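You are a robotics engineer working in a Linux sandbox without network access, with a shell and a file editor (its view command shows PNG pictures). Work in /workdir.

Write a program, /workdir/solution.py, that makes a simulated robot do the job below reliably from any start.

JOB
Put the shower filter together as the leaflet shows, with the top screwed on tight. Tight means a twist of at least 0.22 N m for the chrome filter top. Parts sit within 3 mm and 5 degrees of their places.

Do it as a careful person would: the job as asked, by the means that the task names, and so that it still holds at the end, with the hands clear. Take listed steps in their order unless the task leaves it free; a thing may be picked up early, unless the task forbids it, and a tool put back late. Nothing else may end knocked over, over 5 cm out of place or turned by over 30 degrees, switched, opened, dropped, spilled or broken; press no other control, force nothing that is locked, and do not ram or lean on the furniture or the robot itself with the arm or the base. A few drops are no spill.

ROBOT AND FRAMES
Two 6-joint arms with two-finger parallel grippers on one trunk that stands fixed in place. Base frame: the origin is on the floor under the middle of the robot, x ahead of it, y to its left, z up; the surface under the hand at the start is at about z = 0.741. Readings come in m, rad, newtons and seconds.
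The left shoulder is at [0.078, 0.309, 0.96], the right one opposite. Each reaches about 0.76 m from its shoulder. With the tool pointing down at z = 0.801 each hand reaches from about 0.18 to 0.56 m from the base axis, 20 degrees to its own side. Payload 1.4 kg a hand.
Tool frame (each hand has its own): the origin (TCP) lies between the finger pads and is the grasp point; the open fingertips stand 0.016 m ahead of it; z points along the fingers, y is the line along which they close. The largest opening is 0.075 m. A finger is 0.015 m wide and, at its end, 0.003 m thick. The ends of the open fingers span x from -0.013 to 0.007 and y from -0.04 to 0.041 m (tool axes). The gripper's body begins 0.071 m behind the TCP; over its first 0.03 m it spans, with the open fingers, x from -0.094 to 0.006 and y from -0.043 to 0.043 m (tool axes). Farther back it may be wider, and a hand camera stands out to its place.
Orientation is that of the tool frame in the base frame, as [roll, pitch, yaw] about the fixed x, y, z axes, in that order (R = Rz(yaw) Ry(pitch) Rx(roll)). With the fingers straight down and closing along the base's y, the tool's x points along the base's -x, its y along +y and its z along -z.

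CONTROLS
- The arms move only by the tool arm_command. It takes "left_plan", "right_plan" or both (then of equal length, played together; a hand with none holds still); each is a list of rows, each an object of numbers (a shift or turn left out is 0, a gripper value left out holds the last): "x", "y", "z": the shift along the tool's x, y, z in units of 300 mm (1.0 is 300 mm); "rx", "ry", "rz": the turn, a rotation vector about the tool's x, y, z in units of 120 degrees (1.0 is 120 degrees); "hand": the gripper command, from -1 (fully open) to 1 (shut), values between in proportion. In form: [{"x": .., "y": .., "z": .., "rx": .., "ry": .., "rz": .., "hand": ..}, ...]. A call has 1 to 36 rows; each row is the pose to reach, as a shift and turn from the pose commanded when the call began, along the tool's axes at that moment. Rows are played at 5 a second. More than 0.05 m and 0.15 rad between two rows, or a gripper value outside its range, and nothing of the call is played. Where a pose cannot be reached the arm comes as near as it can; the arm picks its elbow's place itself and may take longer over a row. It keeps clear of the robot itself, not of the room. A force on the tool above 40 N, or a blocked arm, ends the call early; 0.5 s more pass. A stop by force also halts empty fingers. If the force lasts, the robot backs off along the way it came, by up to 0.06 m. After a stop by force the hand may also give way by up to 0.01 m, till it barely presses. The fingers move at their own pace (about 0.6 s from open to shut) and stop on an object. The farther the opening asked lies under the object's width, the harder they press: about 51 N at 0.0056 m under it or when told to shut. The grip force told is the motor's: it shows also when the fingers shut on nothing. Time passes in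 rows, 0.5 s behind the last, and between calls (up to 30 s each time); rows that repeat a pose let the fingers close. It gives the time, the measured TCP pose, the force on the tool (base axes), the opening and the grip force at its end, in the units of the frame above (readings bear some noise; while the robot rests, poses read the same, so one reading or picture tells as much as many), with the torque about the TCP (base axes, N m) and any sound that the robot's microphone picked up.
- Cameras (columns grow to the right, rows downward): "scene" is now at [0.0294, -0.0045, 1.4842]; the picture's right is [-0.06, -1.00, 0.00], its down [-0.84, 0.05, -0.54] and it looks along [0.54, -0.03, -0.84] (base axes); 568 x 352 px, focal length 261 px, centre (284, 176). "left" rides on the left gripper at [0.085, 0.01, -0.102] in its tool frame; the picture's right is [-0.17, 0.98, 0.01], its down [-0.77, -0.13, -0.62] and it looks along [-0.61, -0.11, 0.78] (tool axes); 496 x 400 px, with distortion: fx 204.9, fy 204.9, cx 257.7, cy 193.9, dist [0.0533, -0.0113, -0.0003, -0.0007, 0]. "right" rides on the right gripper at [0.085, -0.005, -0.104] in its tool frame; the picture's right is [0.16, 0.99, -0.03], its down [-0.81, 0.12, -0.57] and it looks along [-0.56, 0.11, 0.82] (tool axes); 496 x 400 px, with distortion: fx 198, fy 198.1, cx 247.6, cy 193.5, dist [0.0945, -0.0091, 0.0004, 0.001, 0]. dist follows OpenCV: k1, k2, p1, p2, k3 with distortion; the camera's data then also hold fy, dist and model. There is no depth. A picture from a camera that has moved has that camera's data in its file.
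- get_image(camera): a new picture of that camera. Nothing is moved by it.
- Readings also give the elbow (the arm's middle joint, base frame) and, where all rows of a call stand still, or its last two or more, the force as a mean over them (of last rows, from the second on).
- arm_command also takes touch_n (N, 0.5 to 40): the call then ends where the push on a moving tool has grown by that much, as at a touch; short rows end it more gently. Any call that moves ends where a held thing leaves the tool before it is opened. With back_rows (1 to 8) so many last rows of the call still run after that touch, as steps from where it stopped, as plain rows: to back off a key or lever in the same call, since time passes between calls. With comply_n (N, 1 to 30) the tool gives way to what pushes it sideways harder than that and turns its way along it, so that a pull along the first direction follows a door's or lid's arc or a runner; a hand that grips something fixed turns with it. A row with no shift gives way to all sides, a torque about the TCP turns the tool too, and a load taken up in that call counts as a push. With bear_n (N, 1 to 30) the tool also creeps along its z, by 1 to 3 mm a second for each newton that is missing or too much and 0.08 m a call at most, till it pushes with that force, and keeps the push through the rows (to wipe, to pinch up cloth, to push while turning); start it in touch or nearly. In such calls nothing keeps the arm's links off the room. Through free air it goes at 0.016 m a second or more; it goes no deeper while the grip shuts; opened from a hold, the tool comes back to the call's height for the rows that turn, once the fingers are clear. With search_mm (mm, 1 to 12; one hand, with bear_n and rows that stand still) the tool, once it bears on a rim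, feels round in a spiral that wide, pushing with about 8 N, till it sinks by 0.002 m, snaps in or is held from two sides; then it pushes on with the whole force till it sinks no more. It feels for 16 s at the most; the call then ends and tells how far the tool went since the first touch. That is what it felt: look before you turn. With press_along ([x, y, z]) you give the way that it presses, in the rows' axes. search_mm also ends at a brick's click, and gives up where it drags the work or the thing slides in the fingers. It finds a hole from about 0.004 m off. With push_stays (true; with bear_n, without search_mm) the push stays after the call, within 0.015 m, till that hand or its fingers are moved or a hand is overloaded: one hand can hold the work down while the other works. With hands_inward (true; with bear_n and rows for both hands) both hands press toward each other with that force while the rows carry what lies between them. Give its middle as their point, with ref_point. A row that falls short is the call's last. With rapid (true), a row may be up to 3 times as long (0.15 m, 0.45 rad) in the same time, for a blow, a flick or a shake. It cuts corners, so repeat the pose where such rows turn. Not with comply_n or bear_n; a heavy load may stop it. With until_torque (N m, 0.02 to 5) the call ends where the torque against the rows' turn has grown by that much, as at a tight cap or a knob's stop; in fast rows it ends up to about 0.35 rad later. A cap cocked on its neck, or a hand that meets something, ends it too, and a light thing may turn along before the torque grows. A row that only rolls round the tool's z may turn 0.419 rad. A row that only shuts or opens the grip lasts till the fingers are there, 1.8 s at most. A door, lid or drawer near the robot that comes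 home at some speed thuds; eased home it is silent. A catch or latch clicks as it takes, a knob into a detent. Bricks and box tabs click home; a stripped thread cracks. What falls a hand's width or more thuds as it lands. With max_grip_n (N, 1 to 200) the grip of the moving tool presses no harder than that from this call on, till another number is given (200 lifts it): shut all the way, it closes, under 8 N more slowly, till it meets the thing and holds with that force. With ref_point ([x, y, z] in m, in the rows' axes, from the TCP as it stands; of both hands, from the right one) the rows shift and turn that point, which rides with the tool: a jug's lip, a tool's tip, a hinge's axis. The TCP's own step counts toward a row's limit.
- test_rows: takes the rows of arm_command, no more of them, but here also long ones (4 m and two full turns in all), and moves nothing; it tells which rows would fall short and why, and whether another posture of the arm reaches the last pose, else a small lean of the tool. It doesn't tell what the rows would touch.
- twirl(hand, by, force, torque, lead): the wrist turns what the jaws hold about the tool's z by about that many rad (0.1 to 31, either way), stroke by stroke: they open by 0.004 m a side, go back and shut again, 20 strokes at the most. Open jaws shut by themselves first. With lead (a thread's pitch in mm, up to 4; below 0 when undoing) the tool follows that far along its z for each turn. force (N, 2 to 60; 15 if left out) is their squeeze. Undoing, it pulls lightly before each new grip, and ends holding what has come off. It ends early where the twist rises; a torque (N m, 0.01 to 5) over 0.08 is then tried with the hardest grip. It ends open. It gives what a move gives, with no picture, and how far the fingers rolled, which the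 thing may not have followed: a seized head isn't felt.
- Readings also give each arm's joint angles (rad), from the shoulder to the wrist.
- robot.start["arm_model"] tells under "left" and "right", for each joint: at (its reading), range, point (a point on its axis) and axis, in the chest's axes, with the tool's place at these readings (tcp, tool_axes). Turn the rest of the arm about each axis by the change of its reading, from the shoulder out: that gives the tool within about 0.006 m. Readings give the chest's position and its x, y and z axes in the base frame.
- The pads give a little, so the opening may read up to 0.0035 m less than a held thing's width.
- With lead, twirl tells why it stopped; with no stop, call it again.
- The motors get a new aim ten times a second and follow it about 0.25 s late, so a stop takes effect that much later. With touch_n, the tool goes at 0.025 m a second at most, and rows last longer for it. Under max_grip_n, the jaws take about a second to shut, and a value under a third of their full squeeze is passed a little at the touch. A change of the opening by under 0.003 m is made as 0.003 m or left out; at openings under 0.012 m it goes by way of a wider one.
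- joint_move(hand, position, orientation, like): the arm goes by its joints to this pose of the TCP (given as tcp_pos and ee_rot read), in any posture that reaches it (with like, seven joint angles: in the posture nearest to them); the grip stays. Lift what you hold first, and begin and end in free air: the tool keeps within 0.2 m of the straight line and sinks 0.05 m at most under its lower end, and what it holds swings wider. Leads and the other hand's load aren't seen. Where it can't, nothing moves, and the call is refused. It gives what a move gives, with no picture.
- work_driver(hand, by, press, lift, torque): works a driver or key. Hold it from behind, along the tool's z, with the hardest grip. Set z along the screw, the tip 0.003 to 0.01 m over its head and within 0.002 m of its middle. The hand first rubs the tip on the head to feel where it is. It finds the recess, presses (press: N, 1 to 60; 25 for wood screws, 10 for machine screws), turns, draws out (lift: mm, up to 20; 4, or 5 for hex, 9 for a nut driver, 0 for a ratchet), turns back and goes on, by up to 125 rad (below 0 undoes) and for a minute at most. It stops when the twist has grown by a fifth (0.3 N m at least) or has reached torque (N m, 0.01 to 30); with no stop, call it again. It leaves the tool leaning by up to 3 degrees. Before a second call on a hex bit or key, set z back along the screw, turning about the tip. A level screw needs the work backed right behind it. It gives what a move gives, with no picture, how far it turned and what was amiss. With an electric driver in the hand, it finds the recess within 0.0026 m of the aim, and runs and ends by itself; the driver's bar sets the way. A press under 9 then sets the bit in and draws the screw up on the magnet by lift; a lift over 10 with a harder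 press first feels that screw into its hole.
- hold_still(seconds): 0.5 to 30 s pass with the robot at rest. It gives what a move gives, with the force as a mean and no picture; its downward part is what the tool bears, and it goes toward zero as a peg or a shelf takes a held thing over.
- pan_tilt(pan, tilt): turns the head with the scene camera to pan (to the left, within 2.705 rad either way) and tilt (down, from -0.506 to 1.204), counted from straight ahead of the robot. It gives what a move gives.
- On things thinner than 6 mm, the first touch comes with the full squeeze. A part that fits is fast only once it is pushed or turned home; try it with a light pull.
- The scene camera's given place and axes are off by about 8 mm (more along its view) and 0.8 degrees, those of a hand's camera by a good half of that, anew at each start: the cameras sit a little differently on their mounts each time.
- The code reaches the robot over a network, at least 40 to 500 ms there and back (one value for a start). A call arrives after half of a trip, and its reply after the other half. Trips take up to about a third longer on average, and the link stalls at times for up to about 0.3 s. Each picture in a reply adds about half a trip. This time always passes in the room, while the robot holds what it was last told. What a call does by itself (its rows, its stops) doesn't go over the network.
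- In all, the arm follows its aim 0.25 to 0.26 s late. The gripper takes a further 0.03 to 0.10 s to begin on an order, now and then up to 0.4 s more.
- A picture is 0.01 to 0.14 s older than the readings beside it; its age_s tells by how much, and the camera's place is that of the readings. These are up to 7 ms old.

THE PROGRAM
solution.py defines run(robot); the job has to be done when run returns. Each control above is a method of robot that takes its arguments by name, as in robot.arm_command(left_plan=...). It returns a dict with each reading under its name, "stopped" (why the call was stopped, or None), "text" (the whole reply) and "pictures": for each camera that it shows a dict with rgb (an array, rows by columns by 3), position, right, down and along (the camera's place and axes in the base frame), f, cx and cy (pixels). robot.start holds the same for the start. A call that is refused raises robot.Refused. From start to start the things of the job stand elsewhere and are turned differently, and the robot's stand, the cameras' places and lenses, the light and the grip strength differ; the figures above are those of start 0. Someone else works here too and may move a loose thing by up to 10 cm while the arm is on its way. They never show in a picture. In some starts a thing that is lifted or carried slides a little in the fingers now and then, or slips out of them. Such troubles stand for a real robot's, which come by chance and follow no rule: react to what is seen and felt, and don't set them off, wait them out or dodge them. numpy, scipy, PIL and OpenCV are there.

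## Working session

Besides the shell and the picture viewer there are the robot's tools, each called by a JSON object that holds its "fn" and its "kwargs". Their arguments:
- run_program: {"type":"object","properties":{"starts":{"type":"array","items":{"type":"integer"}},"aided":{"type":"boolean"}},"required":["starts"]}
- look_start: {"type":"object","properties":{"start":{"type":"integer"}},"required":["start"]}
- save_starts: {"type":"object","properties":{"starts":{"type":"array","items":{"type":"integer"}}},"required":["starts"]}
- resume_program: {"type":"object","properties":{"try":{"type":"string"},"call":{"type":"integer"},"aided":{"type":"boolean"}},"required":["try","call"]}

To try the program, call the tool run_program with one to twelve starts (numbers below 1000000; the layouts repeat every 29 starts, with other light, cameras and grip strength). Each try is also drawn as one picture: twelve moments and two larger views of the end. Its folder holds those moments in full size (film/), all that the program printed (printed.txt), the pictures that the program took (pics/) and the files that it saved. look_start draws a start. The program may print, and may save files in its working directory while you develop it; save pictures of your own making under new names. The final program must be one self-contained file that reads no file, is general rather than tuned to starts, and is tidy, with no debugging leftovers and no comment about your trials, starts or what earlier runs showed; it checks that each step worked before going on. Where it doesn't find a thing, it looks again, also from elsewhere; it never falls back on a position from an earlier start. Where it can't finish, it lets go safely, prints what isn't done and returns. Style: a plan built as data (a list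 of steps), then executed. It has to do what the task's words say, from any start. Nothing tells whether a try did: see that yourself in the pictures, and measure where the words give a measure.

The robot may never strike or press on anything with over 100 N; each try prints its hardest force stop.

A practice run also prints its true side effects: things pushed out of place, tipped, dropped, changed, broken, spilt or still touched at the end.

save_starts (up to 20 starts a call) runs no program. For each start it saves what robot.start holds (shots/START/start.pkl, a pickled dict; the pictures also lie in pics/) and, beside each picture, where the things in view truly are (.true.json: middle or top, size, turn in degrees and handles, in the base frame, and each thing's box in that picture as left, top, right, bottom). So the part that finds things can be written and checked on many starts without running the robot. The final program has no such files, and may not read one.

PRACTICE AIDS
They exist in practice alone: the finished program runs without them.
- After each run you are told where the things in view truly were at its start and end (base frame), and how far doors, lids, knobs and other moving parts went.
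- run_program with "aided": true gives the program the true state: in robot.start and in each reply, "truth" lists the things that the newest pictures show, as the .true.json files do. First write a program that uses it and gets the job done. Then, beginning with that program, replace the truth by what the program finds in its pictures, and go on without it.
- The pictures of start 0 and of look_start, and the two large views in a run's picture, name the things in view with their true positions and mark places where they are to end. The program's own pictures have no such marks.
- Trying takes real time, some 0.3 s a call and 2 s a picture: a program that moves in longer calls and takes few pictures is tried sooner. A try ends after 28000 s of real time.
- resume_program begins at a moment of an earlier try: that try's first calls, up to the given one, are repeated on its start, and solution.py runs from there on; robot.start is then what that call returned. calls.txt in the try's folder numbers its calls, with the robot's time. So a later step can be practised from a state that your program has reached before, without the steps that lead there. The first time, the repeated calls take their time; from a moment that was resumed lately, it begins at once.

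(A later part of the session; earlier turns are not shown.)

```bash
cd /workdir && cat src/e_arm.py src/f_world.py
```

```text
# ---------------------------------------------------------------- the arms

JOINTS = [0, 1, 3, 4, 5, 6]                             # the third of the seven readings is no joint
JOINT_MARGIN = np.array([0.05, 0.05, 0.25, 0.05, 0.05, 0.05])
JOINT_STIFFNESS = np.array([80.0, 80, 80, 10, 10, 10])  # N m / rad
JOINT_FRICTION = np.array([3, 18, 11, 7, 5, 5]) / 1000  # rad that a joint stays behind its command
WIDE = 0.075

# How an arm differs from its readings: joint offsets, shift of its base, sag of four joints, seat of its camera.
OFFSETS, SHIFT, SAG, MOUNT = slice(0, 6), slice(6, 9), slice(9, 13), slice(13, 19)
FLAW_GUESS = np.r_[np.zeros(9), -0.035, 0.06, -0.07, -0.07, np.zeros(6)]
FLAW_DOUBT = np.r_[0.02, 0.03, 0.03, 0.05, 0.05, 0.06, [0.012] * 3, 0.02, [0.05] * 3, [0.0007] * 3, [0.004] * 3]
USUAL_LEVERS = np.array([-0.42, -0.22, 0, 0])

# One finger's outline as its camera sees it (tool axes, y from the pad), and the samples on each stretch of it.
FINGER = MM * np.array([[9.1, 20.2, -49.3], [8.1, 6.5, -14.1], [7.2, 2.3, 12.9], [7.2, 0, 14.2],
                        [-4.8, 0, 15.1], [-21.6, 0, -6.2], [-42.1, 0, -38.8]])
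FINGER_SAMPLES = (12, 8, 2, 5, 8, 8)
FINGER_ROOT = MM * np.array([[9, 27, -64], [9, 30, -90], [-60, 0, -70]])
JAW_MIDDLE = MM * np.array([0, 0.6, 0])
FINGERTIPS = MM * np.array([1, 0.6, 14.7])
PALM = MM * np.array(list(itertools.product((-94, -60, -25, 9), (-60, -30, 0, 30, 60), (-65, -110))), float)
CAMERA_BOX = MM * np.array(list(itertools.product((-24, 0, 24), (-24, 0, 24), (3, -22))), float)


def both_fingers(points, opening):
    return [(points + [0, opening / 2, 0]) * [1, side, 1] + JAW_MIDDLE for side in (1, -1)]


def finger_outlines(opening):
    points, tangents = [], []
    for side, corners in zip((1, -1), both_fingers(FINGER, opening)):
        for a, b, count in zip(corners, corners[1:], FINGER_SAMPLES):
            points.append(a + (np.arange(count)[:, None] + 0.5) / count * (b - a))
            tangents.append(np.tile(side * unit(b - a), (count, 1)))
    return np.vstack(points), np.vstack(tangents)


class Load:
    """A part in the fingers, with its pose in the tool's axes."""

    def __init__(self, name, width, *poses):
        self.name, self.width = name, width
        self.squash = 1.0  # its size in the grip, as a share of its own
        self.note(*poses)

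    def note(self, base, axes, place, tool):
        self.base, self.axes = (base - place) @ tool, tool.T @ axes

    def pose(self, place, tool):
        return place + tool @ self.base, tool @ self.axes


class Arm:
    """One arm. Poses given to it and by it are true ones; joint angles are as the motors read them."""

    def __init__(self, robot, hand):
        self.robot, self.hand = robot, hand
        self.side = 1 if hand == "left" else -1
        model, chest = robot.start["arm_model"][hand], np.array(robot.start["chest position"])
        self.zero = np.array(model["at"])[JOINTS]
        self.limits = np.array(model["range"])[JOINTS].T + [JOINT_MARGIN, -JOINT_MARGIN]
        self.pivots = np.array(model["point"])[JOINTS] + chest
        self.hinges = unit(np.array(model["axis"])[JOINTS])
        self.zero_pose = np.array(model["tcp"]) + chest, frame(model["tool_axes"])
        self.flaws = FLAW_GUESS.copy()
        self.play = np.zeros(6)  # what the latest picture shows of the joints beyond those flaws
        self.told_mount = self.mount = self.white = None
        self.trim = np.zeros(3)  # what is added to a command against the joints' friction
        self.load = None
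        self.take(robot.start)
        self.command = self.chain(self.joints)[:2]

    def take(self, reply):
        pose = reply[self.hand + "_tcp_pos"], Rotation.from_euler("xyz", reply[self.hand + "_ee_rot"]).as_matrix()
        self.joints = self.solve(*pose, np.array(reply[self.hand + "_joint angles"])[JOINTS], free=True)[0]
        self.opening = reply[self.hand + "_opening"]
        self.torque = np.array(reply[self.hand + "_torque"])

    # kinematics

    def chain(self, joints):
        """The tool's place and axes, then each joint's axis and a point on it."""
        rotation, shift, hinges, pivots = np.eye(3), np.zeros(3), [], []
        for hinge, pivot, angle in zip(self.hinges, self.pivots, joints - self.zero):
            hinges.append(rotation @ hinge)
            pivots.append(rotation @ pivot + shift)
            rotation = rotation @ turn(hinge * angle)
            shift = pivots[-1] - rotation @ pivot
        return rotation @ self.zero_pose[0] + shift, rotation @ self.zero_pose[1], np.array(hinges), np.array(pivots)

    def levers(self, joints):
        """How far the tool rises for each radian of each joint."""
        place, _, hinges, pivots = self.chain(joints)
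        return np.cross(hinges, place - pivots)[:, 2]

    def solve(self, place, axes, joints, free=False):
        """The joint angles nearest to a pose, and whether they reach it."""
        for _ in range(40):
            at, facing, hinges, pivots = self.chain(joints)
            error = np.r_[place - at, 0.2 * turn_vector(axes @ facing.T)]
            if length(error) < 1e-5:
                break
            slope = np.c_[np.cross(hinges, at - pivots), 0.2 * hinges]
            step = np.linalg.solve(slope @ slope.T + 1e-4 * np.eye(6), slope @ error)
            joints = joints + step * min(1, 0.4 / abs(step).max())
            joints = joints if free else joints.clip(*self.limits)
        return joints, length(error) < 0.3 * MM

    def sag_levers(self, joints):
        return self.levers(joints)[1:5] - USUAL_LEVERS

    def misreading(self, joints):
        return self.flaws[OFFSETS] + self.play + np.r_[0, self.flaws[SAG] * self.sag_levers(joints), 0]

    def true_chain(self, joints):
        place, axes, hinges, pivots = self.chain(joints + self.misreading(joints))
        return place + self.flaws[SHIFT], axes, hinges, pivots + self.flaws[SHIFT]

    def pose(self):
        return self.true_chain(self.joints)[:2]

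    def heading(self, place):
        """The direction in which this arm stretches out to a place."""
        x, y, _ = place - self.pivots[0]
        return np.arctan2(y, x)

    def posture(self, place, axes):
        """The readings nearest to a true pose, and whether they reach it."""
        joints = self.solve(place, axes, np.array([self.heading(place), 0.6, 1.5, 0.5, 1.57, 0]))[0]
        for _ in range(3):
            read, true = self.chain(joints), self.true_chain(joints)
            joints, reached = self.solve(read[0] + place - true[0], axes @ true[1].T @ read[1], joints)
        return joints, reached

    def camera(self, place, axes):
        shift, twist = self.flaws[MOUNT].reshape(2, 3)
        return place + axes @ (turn(twist) @ self.mount[0] + shift), axes @ turn(twist) @ self.mount[1]

    def hull(self, opening):
        """Points on the fingers, the palm and the camera, in tool axes."""
        return np.vstack([finger_outlines(opening)[0], *both_fingers(FINGER_ROOT, opening), PALM,
                          self.mount[0] + CAMERA_BOX @ self.mount[1].T])

    # seeing

    def photograph(self):
        """A picture from the hand, placed where the camera truly is."""
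        picture = Picture(self.robot.get_image(camera=self.hand)["pictures"][self.hand])
        if self.mount is None:
            self.white = picture.white
            self.find_mount(picture)
        picture.white = self.white
        axes = picture.axes @ self.told_mount[1].T
        self.joints = self.solve(picture.eye - axes @ self.told_mount[0], axes, self.joints, free=True)[0]
        picture.eye, picture.axes = self.camera(*self.pose())
        self.hide_in(picture)
        return picture

    def hide_in(self, picture):
        place, axes = self.pose()
        for piece in (FINGER[1:], np.vstack([FINGER[[0, 1, -1]], FINGER_ROOT])):
            for finger in both_fingers(piece, self.opening):
                picture.hide(place + finger @ axes.T)
        picture.hide(place + PALM @ axes.T)

    def find_mount(self, picture):
        """Measure how the camera sits on the hand from the outline of the open fingers."""
        place, axes = self.chain(self.joints)[:2]
        self.told_mount = (picture.eye - place) @ axes, axes.T @ picture.axes
        points, tangents = finger_outlines(self.opening)
        move = picture.fit_points(place + points @ axes.T, tangents @ axes.T, picture.eye,
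                                  np.diag(np.repeat([0.008, 0.016], 3)), (12, 8, 4, 2, 1.5, 1.5), -np.ones(3) / 3)[0]
        back = turn(-move[3:])
        self.mount = (picture.eye - back @ move[:3] - place) @ axes, axes.T @ back @ picture.axes

    # moving

    def send(self, poses, opening=None, **options):
        """Play poses, given as the motors read them."""
        for first in range(0, len(poses), 36):
            rows, (origin, facing) = [], self.command
            for place, axes in poses[first:first + 36]:
                values = np.r_[(place - origin) @ facing / 0.3, turn_vector(facing.T @ axes) / np.radians(120)]
                rows.append(dict(zip(("x", "y", "z", "rx", "ry", "rz"), values.tolist())))
                if opening is not None:
                    rows[-1]["hand"] = float(np.clip(1 - 2 * opening / WIDE, -1, 1))
            reply = self.robot.arm_command(**{self.hand + "_plan": rows}, **options)
            self.take(reply)
            stopped = reply["stopped"] or "out of reach" in reply["text"] and "a pose is out of reach"
            self.command = self.chain(self.joints)[:2] if stopped else (place, axes)
            if self.load and self.opening < self.load.width - 6 * MM:
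                stopped, self.load = f"the {self.load.name} slipped out of the fingers", None
            if stopped:
                raise Setback(stopped)

    def follow(self, postures, pace=0.025, rest=1):
        """Go through postures, at most pace metres a row."""
        poses, (origin, facing) = [], self.command
        for joints in postures:
            place, axes = self.chain(joints)[:2]
            twist = turn_vector(facing.T @ axes)
            rows = int(max(length(place - origin) / pace, length(twist) / 0.14)) + 1
            poses += [(origin + (place - origin) * k / rows, facing @ turn(twist * k / rows)) for k in range(1, rows + 1)]
            origin, facing = place, axes
        self.send(poses + poses[-1:] * rest)

    def move(self, place, axes, pace=0.01):
        self.follow([self.posture(place + self.trim, axes)[0]], pace)

    def add_trim(self, change):
        self.trim = (self.trim + change).clip(-0.016, 0.016)

    def reach(self, place, axes, within=1.5 * MM, tries=1, pace=0.008):
        """Move to a pose, taking up what the soft joints fall short by; gives what is still missing."""
        for _ in range(tries):
            self.move(place, axes, pace)
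            missing = place - self.pose()[0]
            self.add_trim(0.85 * missing)
            if (abs(missing) < within).all():
                break
        return missing

    def swoop(self, place, axes):
        """Come down to a pose from above and aside, so that friction holds each joint back the same way each time."""
        aside = turn(self.heading(place) * UP)[:, 1]
        path = [(30, 12), (30, 12), (22, 7), (15, 2.5), (7.5, 0), (0, 0)]
        path = [place + self.trim + (up * UP + out * aside) * MM for up, out in path]
        self.follow([self.posture(point, axes)[0] for point in path], pace=0.02)

    def sink(self, depth, pace):
        """Go on straight down from the commanded pose."""
        place, axes = self.true_chain(self.joints + self.lag())[:2]
        self.follow([self.posture(place - depth * UP, axes)[0]], pace)

    def rise(self, height):
        """Go straight up, with each joint's friction taken up first."""
        place, axes = self.pose()
        goal = self.posture(place + height * UP, axes)[0]
        lead = JOINT_FRICTION * ((goal - self.joints) / 0.005).clip(-1, 1)
        self.follow([self.joints + lead, goal + lead], pace=0.008)

    def bearing(self, joints, force):
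        """The posture to command for the tool to stay in this one and press straight down with a force."""
        return joints - force * self.levers(joints) / JOINT_STIFFNESS

    def lag(self):
        """How far each joint is behind its command."""
        return self.solve(*self.command, self.joints, free=True)[0] - self.joints

    def roll(self, place, axes, angle, force=0):
        """From a pose, turn the tool about its z while pressing down with a force; gives the new axes."""
        way = [axes @ turn(by * UP) for by in np.linspace(0, angle, 2 + int(abs(angle) / 0.13))[1:]]
        self.follow([self.bearing(self.posture(place, turned)[0], force) for turned in way], pace=0.008, rest=0)
        return way[-1]

    def twist(self):
        """The torque that the tool exerts about its z."""
        return -self.torque @ self.chain(self.joints)[1][:, 2]

    def relax(self):
        """Stop pressing on whatever the hand bears on."""
        with suppress(Setback):
            self.follow([self.joints], pace=0.008)

    def open(self, opening=WIDE):
        self.load = None
        self.send([self.command] * 3, opening)

    def shut(self, squeeze):
        """Close gently, as fast fingers can shoot a round part away, and then squeeze."""
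        self.send([self.command] * 5, 0, max_grip_n=min(squeeze, 6))
        for _ in range(5):
            before = self.opening
            self.send([self.command] * 2)
            if abs(self.opening - before) < 0.4 * MM:
                break
        self.send([self.command] * 2, 0, max_grip_n=squeeze)

    def rest_pose(self):
        return np.array([0.27, self.side * 0.42, 0.97]), tool_axes(self.side * 0.5, 0.15)

    def reset(self):
        """Go to the rest pose by the joints, which also makes the commanded pose known."""
        place, axes = self.rest_pose()
        try:
            self.take(self.robot.joint_move(hand=self.hand, position=place.tolist(),
                                            orientation=Rotation.from_matrix(axes).as_euler("xyz").tolist()))
            self.command = place, axes
        except self.robot.Refused:
            self.move(place, axes, pace=0.025)


# ---------------------------------------------------------------- what is where

TILE = 0.05
TILES = np.array([(x, y, 0) for x in np.arange(0.26, 0.69, TILE) for y in np.arange(-0.5, 0.51, TILE)])
TRAY_FLOOR, TRAY_RIM = 6.2 * MM, 13.1 * MM
JOINT_PLAY = 0.003  # rad, anew in each picture
KEPT = [0, 1, 2, 3, 4]  # a round part's turn about its own axis tells nothing


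@dataclass(eq=False)
class Spot:
    """Where a part stands until something moves it."""
    base: np.ndarray
    level: float  # its likely height over the table
    doubt: float  # of that height


class Sighting:
    """A match, kept in the camera's axes."""

    def __init__(self, spot, part, match, picture, scale):
        self.spot, self.trust = spot, 1.0
        ray = (match.base - picture.eye) @ picture.axes
        self.ray, self.axis = ray / scale, match.axes[:, 2] @ picture.axes
        pixel = length(ray) / picture.focal[0]
        stretch = ray * (0.004 + (0.6 if part.tint else 0.2) * pixel / (part.shape.radius * MM))
        both = block_diag(picture.axes, picture.axes)
        self.noise = both.T @ match.spread @ both + block_diag(
            np.outer(stretch, stretch) + (0.4 * pixel) ** 2 * UPRIGHT, 0.015 ** 2 * UPRIGHT)


class World:
    """The parts' places and size, the table's height and the arms' flaws, all fitted to the pictures so far."""

    def __init__(self, arms):
        self.arms, self.parts = arms, dict(PARTS)
        self.scale, self.table = 1.02, NOMINAL_TABLE
        self.spots, self.views = {}, []

    def size(self, nominal):
        return nominal * self.scale * MM

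    def new_spot(self, name, base):
        """The foot stands on the table. The others start in trays, but once moved may be anywhere."""
        moved = name != "foot" and any(name in sightings for _, _, sightings in self.views)
        level = {"foot": 0, "washer": TRAY_RIM}.get(name, TRAY_FLOOR)
        self.spots[name] = Spot(base, TRAY_FLOOR, 6 * MM) if moved else Spot(base, level, 0.5 * MM)
        return self.spots[name]

    def obstacles(self, but=None):
        """The standing parts as upright cylinders: the middle of the upper face, and the radius."""
        shapes = [(spot.base, self.parts[name].shape) for name, spot in self.spots.items() if name != but]
        return [(base + self.size(shape.height) * UP, self.size(shape.radius)) for base, shape in shapes]

    def room(self, points, but):
        """The least distance of these points from the parts."""
        return min((np.maximum(length((points - top)[:, :2]) - radius, points[:, 2] - top[2]).min()
                    for top, radius in self.obstacles(but)), default=1)

    def headroom(self, points):
        """How far these points could sink before one of them comes near a part or a tray."""
        floor = np.full(len(points), self.table + TRAY_RIM)
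        for top, radius in self.obstacles():
            floor = np.maximum(floor, top[2] * (length((points - top)[:, :2]) < radius + 0.018))
        return (points[:, 2] - floor).min()

    def look(self, arm, wanted=()):
        """Take a picture and learn from it. Gives the names of the parts in it, and the picture.

        Wanted parts that aren't where they were are sought all over the table.
        """
        picture, sightings = arm.photograph(), {}
        for other in self.arms:
            if other is not arm and picture.shows(other.pose()[0]):
                other.hide_in(picture)
        if arm.load:
            self.check_load(arm, picture)
        clear = picture.clear.copy()
        earlier = sum(view[0] is arm for view in self.views)
        slack = max(0.032 / (1 + earlier), 0.008)
        for name, part in self.parts.items():
            spot, match = self.spots.get(name), None
            if spot and picture.shows(spot.base):
                shaded = part.mark and length(spot.base - arm.pose()[0]) < 0.07
                match = picture.search(part.colourless() if shaded else part, self.scale, [spot.base], 1.5 * slack, slack)
                match = match if match.merit > (0.45 if shaded else 0.55) else None
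            tiles = [tile for tile in TILES + (self.table + TRAY_FLOOR) * UP if picture.shows(tile)]
            if not match and name in wanted and tiles:
                match = picture.search(part, self.scale, tiles, TILE / 2, slack)
                match = match if match.merit > 0.75 else None
                spot = match and self.new_spot(name, match.base)
            if match:
                self.spots[name] = spot
                picture.hide(part.shape.outline(match.base, match.axes, self.scale, picture.eye)[0])
                if not sightings:
                    self.views.append((arm, arm.joints, sightings))
                sightings[name] = Sighting(spot, part, match, picture, self.scale)
                if earlier < 2:
                    self.adjust(picture)
        if sightings:
            self.adjust(picture)
        picture.clear = clear
        return set(sightings), picture

    def hide_foot(self, picture):
        if "foot" in self.spots:
            picture.hide(self.parts["foot"].shape.outline(self.spots["foot"].base, UPRIGHT, self.scale, picture.eye)[0])

    def check_load(self, arm, picture):
        """Measure how the load sits in the fingers: it can slide along the pads and swing between them."""
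        load, (place, tool), clear = arm.load, arm.pose(), picture.clear.copy()
        part, scale = self.parts[load.name].colourless(), self.scale * load.squash
        if not part.shape.solids:  # the stack shows through it
            self.hide_foot(picture)
        pivot, (base, axes) = place - 5 * MM * tool[:, 0], load.pose(place, tool)
        doubt = block_diag(0.15 * MM * tool.T, tool.T * [[0.002], [0.01], [0.002]])
        doubt[4, :3] = np.cross(doubt[4, 3:], base - pivot)
        match = picture.best_fit(part, scale, [(1, base, axes)], doubt)
        if match.merit < 0.88:
            shifts, leads = patch((14 if part.shape.solids else 8) * MM, MM, tool[:, 0], tool[:, 2]), []
            for angle in np.arange(-0.8, 0.81, 0.05):
                swing = turn(angle * tool[:, 1])
                swung = pivot + swing @ (base - pivot)
                merits = picture.merit(part, swung, swing @ axes, scale, shifts) - 10 * length(shifts)
                leads.append((merits.max() - 0.2 * abs(angle), swung + shifts[merits.argmax()], swing @ axes))
            moved = picture.best_fit(part, scale, leads, doubt)
            match = moved if moved.merit > match.merit + 0.12 else match
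        if match.merit > 0.45:
            load.note(match.base, match.axes, place, tool)
        picture.clear = clear
        if part.shape.solids:
            picture.hide(part.shape.outline(*load.pose(place, tool), scale, picture.eye)[0])

    def load_from_aside(self, arm, picture):
        """Where the base of an arm's load is, as the other hand's picture shows it."""
        load, (base, axes) = arm.load, arm.load.pose(*arm.pose())
        part, scale = PARTS[load.name].colourless(), self.scale * load.squash
        if part.crispness > 0.6:
            match = picture.search(part, scale, base + np.arange(-6, 7, 2)[:, None] * MM * UP, 7 * MM, 0, [axes])
            return match.base if match.merit > 0.25 else base
        self.hide_foot(picture)  # a faint outline is only shifted, as it would take on any edges near it
        shifts = patch(6 * MM, 0.5 * MM, unit(np.cross(UP, base - picture.eye)), UP)
        return base + shifts[(picture.merit(part, base, axes, scale, shifts) - 35 * length(shifts)).argmax()]

    def equations(self, arm, joints, sightings, columns):
        """For one picture: what its sightings miss by, how that changes with the unknowns, and their noise."""
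        place, axes, hinges, pivots = arm.true_chain(joints)
        eye, facing = arm.camera(place, axes)
        both, levers = block_diag(facing, facing)[KEPT], arm.sag_levers(joints)[:, None]
        misses, slopes, noises = [], np.zeros((len(sightings), 5, columns[None].stop)), []
        for slope, sighting in zip(slopes, sightings.values()):
            ray = facing @ sighting.ray
            base = eye + self.scale * ray
            by_joint = np.c_[np.cross(hinges, base - pivots), hinges]
            by_mount = np.block([[axes.T, 0 * axes], [np.cross(axes.T, base - place), axes.T]])
            slope[:, columns[arm]] = np.vstack([by_joint, np.eye(3, 6), levers * by_joint[1:5], by_mount]).T[KEPT]
            slope[:3, columns[sighting.spot]] = -UPRIGHT
            slope[:3, columns[None].start] = ray
            misses.append(np.r_[sighting.spot.base - base, levelling(facing @ sighting.axis)][KEPT])
            noises.append(both @ sighting.noise @ both.T / sighting.trust)
        return np.concatenate(misses), np.vstack(slopes), noises

    def adjust(self, picture):
        """Refit everything by robust least squares, and put the latest picture's camera in its place."""
        spots = list(dict.fromkeys(s.spot for _, _, sightings in self.views for s in sightings.values()))
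        ends = np.cumsum([0] + [len(FLAW_GUESS)] * len(self.arms) + [3] * len(spots) + [2])
        columns = {key: slice(a, b) for key, a, b in zip([*self.arms, *spots, None], ends, ends[1:])}
        unknown = np.eye(ends[-1])
        for arm in self.arms:
            arm.play = np.zeros(6)
        for _ in range(3):
            priors = [(unknown[-2], 1.02 - self.scale, 0.05), (unknown[-1], NOMINAL_TABLE - self.table, 0.006)]
            for arm in self.arms:
                priors += zip(unknown[columns[arm]], FLAW_GUESS - arm.flaws, FLAW_DOUBT)
            for spot in spots:
                miss = self.table + spot.level - spot.base[2]
                priors.append((unknown[columns[spot]][2] - unknown[-1], miss, spot.doubt))
            slope, miss, doubt = map(np.array, zip(*priors))
            normal, pull, pictures = slope.T / doubt ** 2 @ slope, slope.T / doubt ** 2 @ miss, []
            for arm, joints, sightings in self.views:
                miss, slope, noises = self.equations(arm, joints, sightings, columns)
                by_play = slope[:, columns[arm]][:, OFFSETS] * JOINT_PLAY
                weight = np.linalg.inv(block_diag(*noises) + by_play @ by_play.T)
                normal, pull = normal + slope.T @ weight @ slope, pull + slope.T @ weight @ miss
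                pictures.append((sightings, miss, slope, noises, weight))
            change = np.linalg.solve(normal, pull)
            for sightings, miss, slope, noises, weight in pictures:
                strain = weight @ (miss - slope @ change)
                for sighting, noise, own in zip(sightings.values(), noises, strain.reshape(-1, 5)):
                    sighting.trust = 1 / (1 + (own @ noise @ own / sighting.trust / 15) ** 2)
            for each in self.arms:
                each.flaws = each.flaws + change[columns[each]]
            for spot in spots:
                spot.base = spot.base + change[columns[spot]]
            self.scale, self.table = self.scale + change[-2], self.table + change[-1]
        arm.play = JOINT_PLAY * by_play.T @ strain
        picture.eye, picture.axes = arm.camera(*arm.pose())
```

```bash
cd /workdir && cat src/g_job.py src/h_run.py
```

```text
# ---------------------------------------------------------------- the job

# Where the left hand looks from (the right one mirrors it): x, y, z, heading, lean.
LOOKOUTS = [(0.39, 0.20, 0.97, -0.15, 0.05), (0.42, 0.08, 0.94, 0.45, 0.15),
            (0.44, 0.31, 0.94, -0.70, 0.10), (0.35, 0.14, 0.93, -0.30, 0.35)]
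FAR_LOOKOUTS = [(0.30, 0.08, 0.97, -0.7, 0.0), (0.33, 0.36, 0.97, 0.2, 0.0), (0.50, 0.15, 0.93, -0.3, 0.3)]
WORK_SPOTS = [(0.325, 0), (0.31, 0), (0.31, 0.03), (0.31, -0.03), (0.29, 0)]
SPARE_SPOTS = [(0.31, 0.1), (0.31, -0.1)]
CLEARANCE = 0.026     # over things on the way, most of which a rising arm lags by
FINGER_ROOM = 0.016   # how much wider than a part the fingers open
LEAN = 0.35           # keeps the rod clear of the palm
STROKE = 3.0          # rad
PRESS = 20            # N on the top, so that the foot doesn't turn along on the table
TILT = 0.72           # of the filter between the two hands
TIGHT = 0.5           # N m as read, of which up to 0.15 is the wrist's own friction
WRISTS_STIFFNESS = 6  # N m / rad, one hand against the other


class Job:
    def __init__(self, robot):
        self.robot = robot
        self.left, self.right = self.arms = Arm(robot, "left"), Arm(robot, "right")
        self.busy = self.left  # the arm that may be over the table
        self.world = World(self.arms)
        self.panels = {2: "washer", 6: "shell", 7: "top"}
        self.levels = {}  # of the parts that are on the foot, mm over its base

    # getting about

    def other(self, arm):
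        return self.right if arm is self.left else self.left

    def travel(self, arm, place, axes):
        """Go to a pose, over whatever is on the way, with the other arm out of the way."""
        self.park(self.other(arm))
        self.busy = arm
        self.cross(arm, place, axes)

    def park(self, arm):
        if length(arm.pose()[0] - arm.rest_pose()[0]) > 0.06:
            self.cross(arm, *arm.rest_pose())

    def cross(self, arm, place, axes):
        hull, (origin, facing) = arm.hull(arm.opening), arm.pose()
        if arm.load:
            rim = self.world.size(self.world.parts[arm.load.name].shape.radius) * circle(8)
            hull = np.vstack([hull, arm.load.base + rim @ arm.load.axes.T])
        twist = turn_vector(facing.T @ axes)
        shares = np.linspace(0, 1, 2 + int(max(length(place - origin) / 0.024, length(twist) / 0.13)))
        way = [(origin + (place - origin) * share, facing @ turn(twist * share)) for share in shares]
        height = CLEARANCE + max(at[2] - self.world.headroom(at + hull @ tool.T) for at, tool in way)
        way = [(np.r_[at[:2], max(at[2], height)], tool) for at, tool in way] + [(place, axes)]
        arm.follow([arm.posture(*pose)[0] for pose in way])
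        arm.trim = np.array([0, 0, -4 * MM])

    def search(self, names, lookouts, thorough=False):
        """Look for parts from one place after another, until they are found or, if thorough, from all."""
        arms = sorted(self.arms, key=lambda arm: arm is not self.busy)
        for arm, (x, y, z, heading, lean) in itertools.product(arms, lookouts):
            missing = [name for name in names if name not in self.world.spots]
            if missing or thorough:
                self.travel(arm, np.array([x, arm.side * y, z]), tool_axes(arm.side * heading, lean))
                self.world.look(arm, missing)

    def spot(self, name):
        self.search([name], LOOKOUTS[:3])
        self.search([name], FAR_LOOKOUTS)
        if name not in self.world.spots:
            raise Setback(f"the {name} is nowhere to be seen")
        return self.world.spots[name]

    def watch(self, arm, name):
        """Look at a part that should be before the hand; it is a setback if it has gone from there."""
        before = self.world.spots[name].base
        seen, picture = self.world.look(arm, [name])
        if name not in seen:
            del self.world.spots[name]
        if name not in seen or length(self.world.spots[name].base - before) > 0.015:
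            raise Setback(f"the {name} is no longer where it was")
        return picture

    # handling one part

    def holder(self, name):
        return next((arm for arm in self.arms if arm.load and arm.load.name == name), None)

    def opening_for(self, name):
        return min(self.world.size(PARTS[name].width) + FINGER_ROOM, WIDE) if name != "foot" else 0.05

    def grip_place(self, name, base, axes):
        corner = 6 * MM * abs(axes[2, 0])  # a leaning fingertip's corner is this much lower than its middle
        return base + (PARTS[name].fingertips * MM + corner) * UP - axes @ FINGERTIPS

    def choose_grip(self, name):
        """The arm and tool axes that reach a part with room around the hand."""
        base, choices = self.spot(name).base, []
        for arm, swing, lean in itertools.product(self.arms, np.arange(-1.2, 1.3, 0.2), (LEAN, 0.5, 0.65)):
            axes = tool_axes(arm.heading(base) + swing, lean)
            place = self.grip_place(name, base, axes)
            room = self.world.room(place + arm.hull(self.opening_for(name)) @ axes.T, but=name)
            cost = max(0, 12 - room / MM) + 2 * abs(swing) + 8 * lean + 10 * length(base - arm.pivots[0])
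            choices.append((cost, arm, place, axes))
        for _, arm, place, axes in sorted(choices, key=lambda choice: choice[0]):
            beyond = 0.012 * unit(place - arm.pivots[0])
            if all(arm.posture(place + beyond + height * UP, axes)[1] for height in (0, 0.05)):
                return arm, axes
        raise Setback(f"the {name} is out of reach")

    def close_in(self, arm, place, axes):
        """Bring the open fingers around something, the last of the way in a step of its own."""
        away = arm.pose()[0] - place
        if length(away) > 10 * MM:
            arm.reach(place + 6 * MM * unit(away), axes)
        if length(away) > 2 * MM and length(arm.reach(place, axes, within=1.2 * MM, tries=3)) > 6 * MM:
            raise Setback(f"something is in the way of the {arm.hand} fingers")

    def grip(self, arm, width, squeeze):
        """Shut the fingers on something of this nominal width."""
        arm.shut(squeeze)
        if not -6 * MM < arm.opening - self.world.size(width) < 3 * MM:
            raise Setback(f"the {arm.hand} fingers didn't get the hold they should")

    def take(self, arm, name, base):
        """Shut the fingers on a part that stands between them, which brings it to their middle."""
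        self.grip(arm, PARTS[name].width, PARTS[name].squeeze)
        arm.load = Load(name, arm.opening, base, UPRIGHT, *arm.pose())
        arm.load.base[1] = JAW_MIDDLE[1]
        return arm.load

    def pick(self, name):
        arm, axes = self.choose_grip(name)
        part, spots = self.world.parts[name], self.world.spots
        over = (self.world.size(part.shape.height) - part.fingertips * MM) * UP
        back = 0.03 * unit(axes[:, 2] * [1, 1, 0])
        self.travel(arm, self.grip_place(name, spots[name].base, axes) + over + 0.035 * UP - back, axes)
        self.watch(arm, name)
        arm.reach(self.grip_place(name, spots[name].base, axes) + over + 0.008 * UP, axes, 3 * MM, tries=2)
        self.watch(arm, name)
        arm.open(self.opening_for(name))
        self.close_in(arm, self.grip_place(name, spots[name].base, axes), axes)
        self.watch(arm, name)
        load = self.take(arm, name, spots[name].base)
        del spots[name]
        if name == "washer":  # the rubber gives, which would make it seem farther off than it is
            picture, base = arm.photograph(), load.pose(*arm.pose())[0]
            match = picture.search(part, self.world.scale, [base], 3 * MM, 4 * MM)
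            load.squash = np.clip(length(base - picture.eye) / length(match.base - picture.eye), 0.95, 1)
        arm.rise(0.02)
        self.world.look(arm)
        return arm

    def upright_at(self, arm, base):
        """The tool's pose that has its load upright with its base there."""
        axes = tool_axes(arm.heading(base), LEAN)
        axes = turn(levelling(axes @ arm.load.axes[:, 2])) @ axes
        return base - axes @ arm.load.base, axes

    def let_go(self, arm):
        arm.relax()
        arm.open()

    def stand(self, arm, places=WORK_SPOTS):
        """Stand the load on the first of some places that is free, and see that it stays."""
        name = arm.load.name
        bases = [np.array([x, y, self.world.table]) for x, y in places]
        base = max(bases, key=lambda base: min(self.world.room(base[None], but=name), 0.06))
        self.travel(arm, *self.upright_at(arm, base + 0.025 * UP))
        self.world.look(arm)
        arm.reach(*self.upright_at(arm, base + 0.01 * UP))
        arm.move(*self.upright_at(arm, base - 0.004 * UP), pace=0.003)
        self.let_go(arm)
        self.world.new_spot(name, base)
        self.inspect(name)

    def inspect(self, name):
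        """Look at a part from its side."""
        base, arm = self.spot(name).base, self.busy
        heading = np.clip(arm.heading(base) - 0.25 * arm.side, -1.3, 1.3)
        self.travel(arm, base + turn(heading * UP) @ [-0.065, 0, 0.095], tool_axes(heading, 0.5))
        return self.watch(arm, name)

    # building the stack

    def on_rod(self, level):
        return self.spot("foot").base + self.world.size(level) * UP

    def seat(self, name):
        """The level at which a part comes to rest."""
        below = [level + PARTS[other].shape.height for other, level in self.levels.items() if other != name]
        if name == "top":
            return TOP_LOOSE
        return min(below) if name == "shell" else max(below, default=CUP_FLOOR)

    def note_level(self, name, level):
        """From now on the foot is known by its outline with this part on it, or with no level, without it."""
        self.levels = {other: at for other, at in {**self.levels, name: level}.items() if at is not None}
        shape = PARTS["foot"].shape
        for other, at in self.levels.items():
            shape = shape.carrying(PARTS[other].shape, at)
        self.world.parts["foot"] = replace(PARTS["foot"], shape=shape, crispness=0.4)

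    def level_seen(self, name, expected):
        """The level at which a part shows on the rod, or None."""
        self.note_level(name, expected)
        try:
            self.world.new_spot("foot", self.on_rod(0))
            picture, rises = self.inspect("foot"), np.arange(-8, ROD_TIP + 1 - expected, 0.5)
        finally:
            self.note_level(name, None)
        merits = picture.merit(PARTS[name], self.on_rod(expected), UPRIGHT, self.world.scale,
                               self.world.size(rises)[:, None] * UP)
        if merits.max() > 0.3:
            self.note_level(name, expected + rises[merits.argmax()])
        return self.levels.get(name)

    def gap_seen(self, picture, base, level):
        """The way from a load's base to a level of the rod, true across the line of sight; and that line."""
        near = np.diag(np.repeat([MM, 0.01], 3))
        foot = picture.fit(self.world.parts["foot"], self.on_rod(0), UPRIGHT, self.world.scale, near)
        goal = foot.base + self.world.size(level) * foot.axes[:, 2] if foot.merit > 0.55 else self.on_rod(level)
        return goal - base, base - picture.eye

    def gap(self, arm, level):
        """That way from both hands' cameras, which see the rod from two sides."""
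        picture = self.world.look(arm)[1]
        own, own_ray = self.gap_seen(picture, arm.load.pose(*arm.pose())[0], level)
        picture = self.watch(self.other(arm), "foot")
        gap, ray = self.gap_seen(picture, self.world.load_from_aside(arm, picture), level)
        across = np.cross(UP, own_ray)
        return gap + ray * ((own - gap) @ across) / (ray @ across)

    def shifted(self, arm, shift):
        return self.upright_at(arm, arm.load.pose(*arm.pose())[0] + shift)

    def align(self, arm, level):
        """Hold the load upright over the rod; gives the gap that is left."""
        gap = self.gap(arm, level)
        for attempt in range(8):
            place, axes = self.shifted(arm, gap)
            arm.swoop(place, axes)
            missing = place - arm.pose()[0]
            gap = self.gap(arm, level)
            arm.add_trim(missing - 0.4 * gap.clip(-2.5 * MM, 2.5 * MM))  # small gaps are partly chance
            if length(gap[:2]) < (0.6 + 0.1 * attempt) * MM and abs(gap[2]) < 3.5 * MM:
                break
        return gap

    def thread(self, arm):
        """Start the load onto the rod, or the shell over the cartridges; tells whether it slides freely."""
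        name, other = arm.load.name, self.other(arm)
        mouth = self.seat("cartridge") if name == "shell" else ROD_TIP
        self.travel(arm, *self.upright_at(arm, self.on_rod(ROD_TIP + 20)))
        heading = other.heading(self.on_rod(0))
        self.cross(other, self.on_rod(0) + turn(heading * UP) @ [-0.16, 0, 0.14], tool_axes(heading, 0.35))
        for _ in range(4):
            arm.sink(8 * MM - self.align(arm, mouth + 5)[2] + self.world.size(5), pace=0.004)
            self.world.new_spot("foot", self.on_rod(0))
            gap = self.gap(arm, mouth)
            free = gap[2] > 3.5 * MM
            if length(gap[:2]) < 3.5 * MM and (free or name == "washer"):  # rubber that catches drops when let go
                return free
            arm.rise(0.02)
            self.world.new_spot("foot", self.on_rod(0))
        raise Setback(f"the {name} won't go on")

    def lower(self, arm):
        """Take the load down as far as it slides, the cup lets the fingers and the rod lets the palm."""
        (place, tool), axes = arm.pose(), self.shifted(arm, 0)[1]
        depth = min(arm.load.pose(place, tool)[0][2] - self.on_rod(self.seat(arm.load.name))[2],
                    (place + finger_outlines(arm.opening)[0] @ tool.T)[:, 2].min() - self.on_rod(CUP_RIM + 2)[2],
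                    place[2] + 0.062 - self.on_rod(ROD_TIP)[2])
        for down in np.linspace(0, depth, 2 + int(abs(depth) / 0.012))[1:]:
            if arm.reach(place - down * UP, axes, pace=0.005)[2] < -5 * MM:
                break

    # screwing

    def take_top(self, roll):
        """Grip the top by its rim from straight above."""
        arm = self.right
        axes = tool_axes(arm.heading(self.on_rod(0)), 0, roll)

        def place():
            return self.grip_place("top", self.on_rod(self.levels["top"]), axes)

        self.travel(arm, place() + 0.06 * UP, axes)
        self.watch(arm, "foot")
        arm.reach(place() + 0.02 * UP, axes, tries=2)
        self.watch(arm, "foot")
        self.close_in(arm, place(), axes)
        self.grip(arm, PARTS["top"].width, 200)

    def stroke(self):
        """Press on the top and turn it as far as the wrist goes; tells whether it still ran freely."""
        arm, free = self.right, True
        self.take_top(-STROKE / 2)
        place, axes = arm.pose()
        for _ in range(8):
            axes = arm.roll(place, axes, STROKE / 8, PRESS)
            if length((arm.pose()[0] - place)[:2]) > 9 * MM:  # a foot that turns along walks over the table
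                free = False
                break
        self.let_go(arm)
        self.world.new_spot("foot", self.on_rod(0) + (arm.pose()[0] - place) * [1, 1, 0])
        self.note_level("top", max(self.levels["top"] - 1, TOP_HOME))
        arm.rise(0.02)
        return free

    def hold_cup(self):
        """With the left hand, grip the cup of the filter that the right hand holds out."""
        arm, axes = self.left, tool_axes(-np.pi / 2, np.pi / 2 - TILT)
        base, stance = self.right.load.pose(*self.right.pose())
        for gap in (0.07, 0.05):
            arm.reach(base + self.world.size(19) * stance[:, 2] - gap * axes[:, 2], axes, 3 * MM, tries=2)
            match = arm.photograph().search(self.world.parts["foot"], self.world.scale, [base], 0.015, 0.012, [stance])
            if match.merit < 0.45:
                raise Setback("the left hand doesn't see the filter")
            base, stance = match.base, match.axes
        self.close_in(arm, base + self.world.size(19) * stance[:, 2] - 3 * MM * axes[:, 2], axes)
        self.grip(arm, 60, 200)

    def leave_cup(self):
        self.let_go(self.left)
        place, axes = self.left.pose()
        self.left.move(place - 0.07 * axes[:, 2], axes)

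    def wrench(self):
        """Turn the top against the other hand; tells whether it got tight within the wrist's range."""
        arm, twists = self.right, [0, 0]
        place, axes = arm.pose()
        while min(twists) < TIGHT and arm.joints[5] + arm.lag()[5] < arm.limits[1, 5] - 0.2:
            axes = arm.roll(place, axes, max(TIGHT + 0.1 - twists[1], 0) / WRISTS_STIFFNESS)
            twists = [twists[1], arm.twist()]
        arm.relax()
        return min(twists) >= TIGHT

    def check_top(self):
        level = self.level_seen("top", self.levels["top"])
        self.note_level("top", level or TOP_LOOSE)
        if self.levels["top"] > TOP_HOME + 2.6:
            raise Setback("the top isn't all the way down")

    # the steps of the plan

    def prepare(self):
        for arm in self.arms:
            arm.reset()
            arm.open()
            arm.photograph()

    def read_leaflet(self):
        for pan, tilt in ((0, 0.85), (0.3, 0.7), (-0.3, 0.7), (0.1, 0.55), (-0.1, 1.0)):
            self.robot.pan_tilt(pan=pan, tilt=tilt)
            order = cartridge_order(Picture(self.robot.get_image(camera="scene")["pictures"]["scene"]))
            if order:
                self.panels.update(zip((3, 4, 5), order))
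                return
        raise Setback("the leaflet can't be read")

    def survey(self):
        self.search(PARTS, LOOKOUTS, thorough=True)
        for name in PARTS:
            self.spot(name)

    def place_foot(self):
        self.stand(self.holder("foot") or self.pick("foot"))

    def add(self, panel):
        name = self.panels[panel]
        seat, lost = self.seat(name), not self.holder(name) and name not in self.world.spots
        if not lost or self.level_seen(name, seat) is None:
            arm = self.holder(name) or self.pick(name)
            if self.thread(arm):
                self.lower(arm)
            self.let_go(arm)
        level = self.level_seen(name, seat)
        if level is None or level > seat + 5:
            raise Setback(f"the {name} isn't in its place")
        self.note_level(name, seat)

    def run_down(self):
        for _ in range(9):
            if not self.stroke():
                break
        self.check_top()

    def tighten(self):
        arm = self.right
        if not arm.load:
            self.take_top(-STROKE / 2)
            arm.load = Load("foot", arm.opening, self.world.spots.pop("foot").base, UPRIGHT, *arm.pose())
            arm.rise(0.02)
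        cup = np.r_[WORK_SPOTS[0], self.world.table + 0.052]
        axes = tool_axes(np.pi / 2, TILT, -0.7)
        arm.move(cup + self.world.size(19) * axes[:, 2] - axes @ arm.load.base + 0.01 * UP, axes)
        self.world.look(arm)
        beside = tool_axes(-np.pi / 2, np.pi / 2 - TILT)
        self.cross(self.left, cup - 0.1 * beside[:, 2], beside)
        for _ in range(8):
            self.hold_cup()
            wound = arm.joints[5]
            tight = self.wrench()
            self.leave_cup()
            if tight:
                return
            arm.roll(*arm.pose(), wound - arm.joints[5])
        raise Setback("the top doesn't get tight")

    def set_down(self):
        self.park(self.left)
        if self.right.load:
            self.right.roll(*self.right.pose(), -self.right.joints[5])
            self.stand(self.right)
        self.check_top()

    def withdraw(self):
        for arm in self.arms:
            if arm.load:
                self.stand(arm, SPARE_SPOTS[::arm.side])
            self.park(arm)

    def recover(self):
        """After a setback, let go of whatever isn't being carried."""
        if length(self.left.pose()[0] - self.right.pose()[0]) < 0.13:
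            self.leave_cup()
        self.busy.relax()
        if not self.busy.load:
            self.busy.open()


# ---------------------------------------------------------------- the plan

PLAN = [
    ("get the arms ready", Job.prepare),
    ("read the leaflet", Job.read_leaflet),
    ("find the parts", Job.survey),
    ("stand the foot where both hands reach it", Job.place_foot),
    ("put in the washer", Job.add, 2),
    ("put on the first cartridge", Job.add, 3),
    ("put on the second cartridge", Job.add, 4),
    ("put on the third cartridge", Job.add, 5),
    ("put on the shell", Job.add, 6),
    ("put on the top", Job.add, 7),
    ("run the top down its thread", Job.run_down),
    ("tighten the top", Job.tighten),
    ("stand the filter on the table", Job.set_down),
    ("take the hands away", Job.withdraw),
]
TRIES = 5


def carry_out(job, what, action, *details):
    for attempt in range(TRIES):
        try:
            if attempt:
                job.recover()
            action(job, *details)
            return True
        except (Setback, job.robot.Refused) as trouble:
            print(f"{what}: {trouble}")
    return False


def run(robot):
    job = Job(robot)
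    for index, step in enumerate(PLAN):
        if not carry_out(job, *step):
            carry_out(job, "let go", Job.recover)
            carry_out(job, *PLAN[-1])
            print("Not done:", "; ".join(what for what, *_ in PLAN[index:]))
            return
    print("The filter is together and its top is tight.")
```

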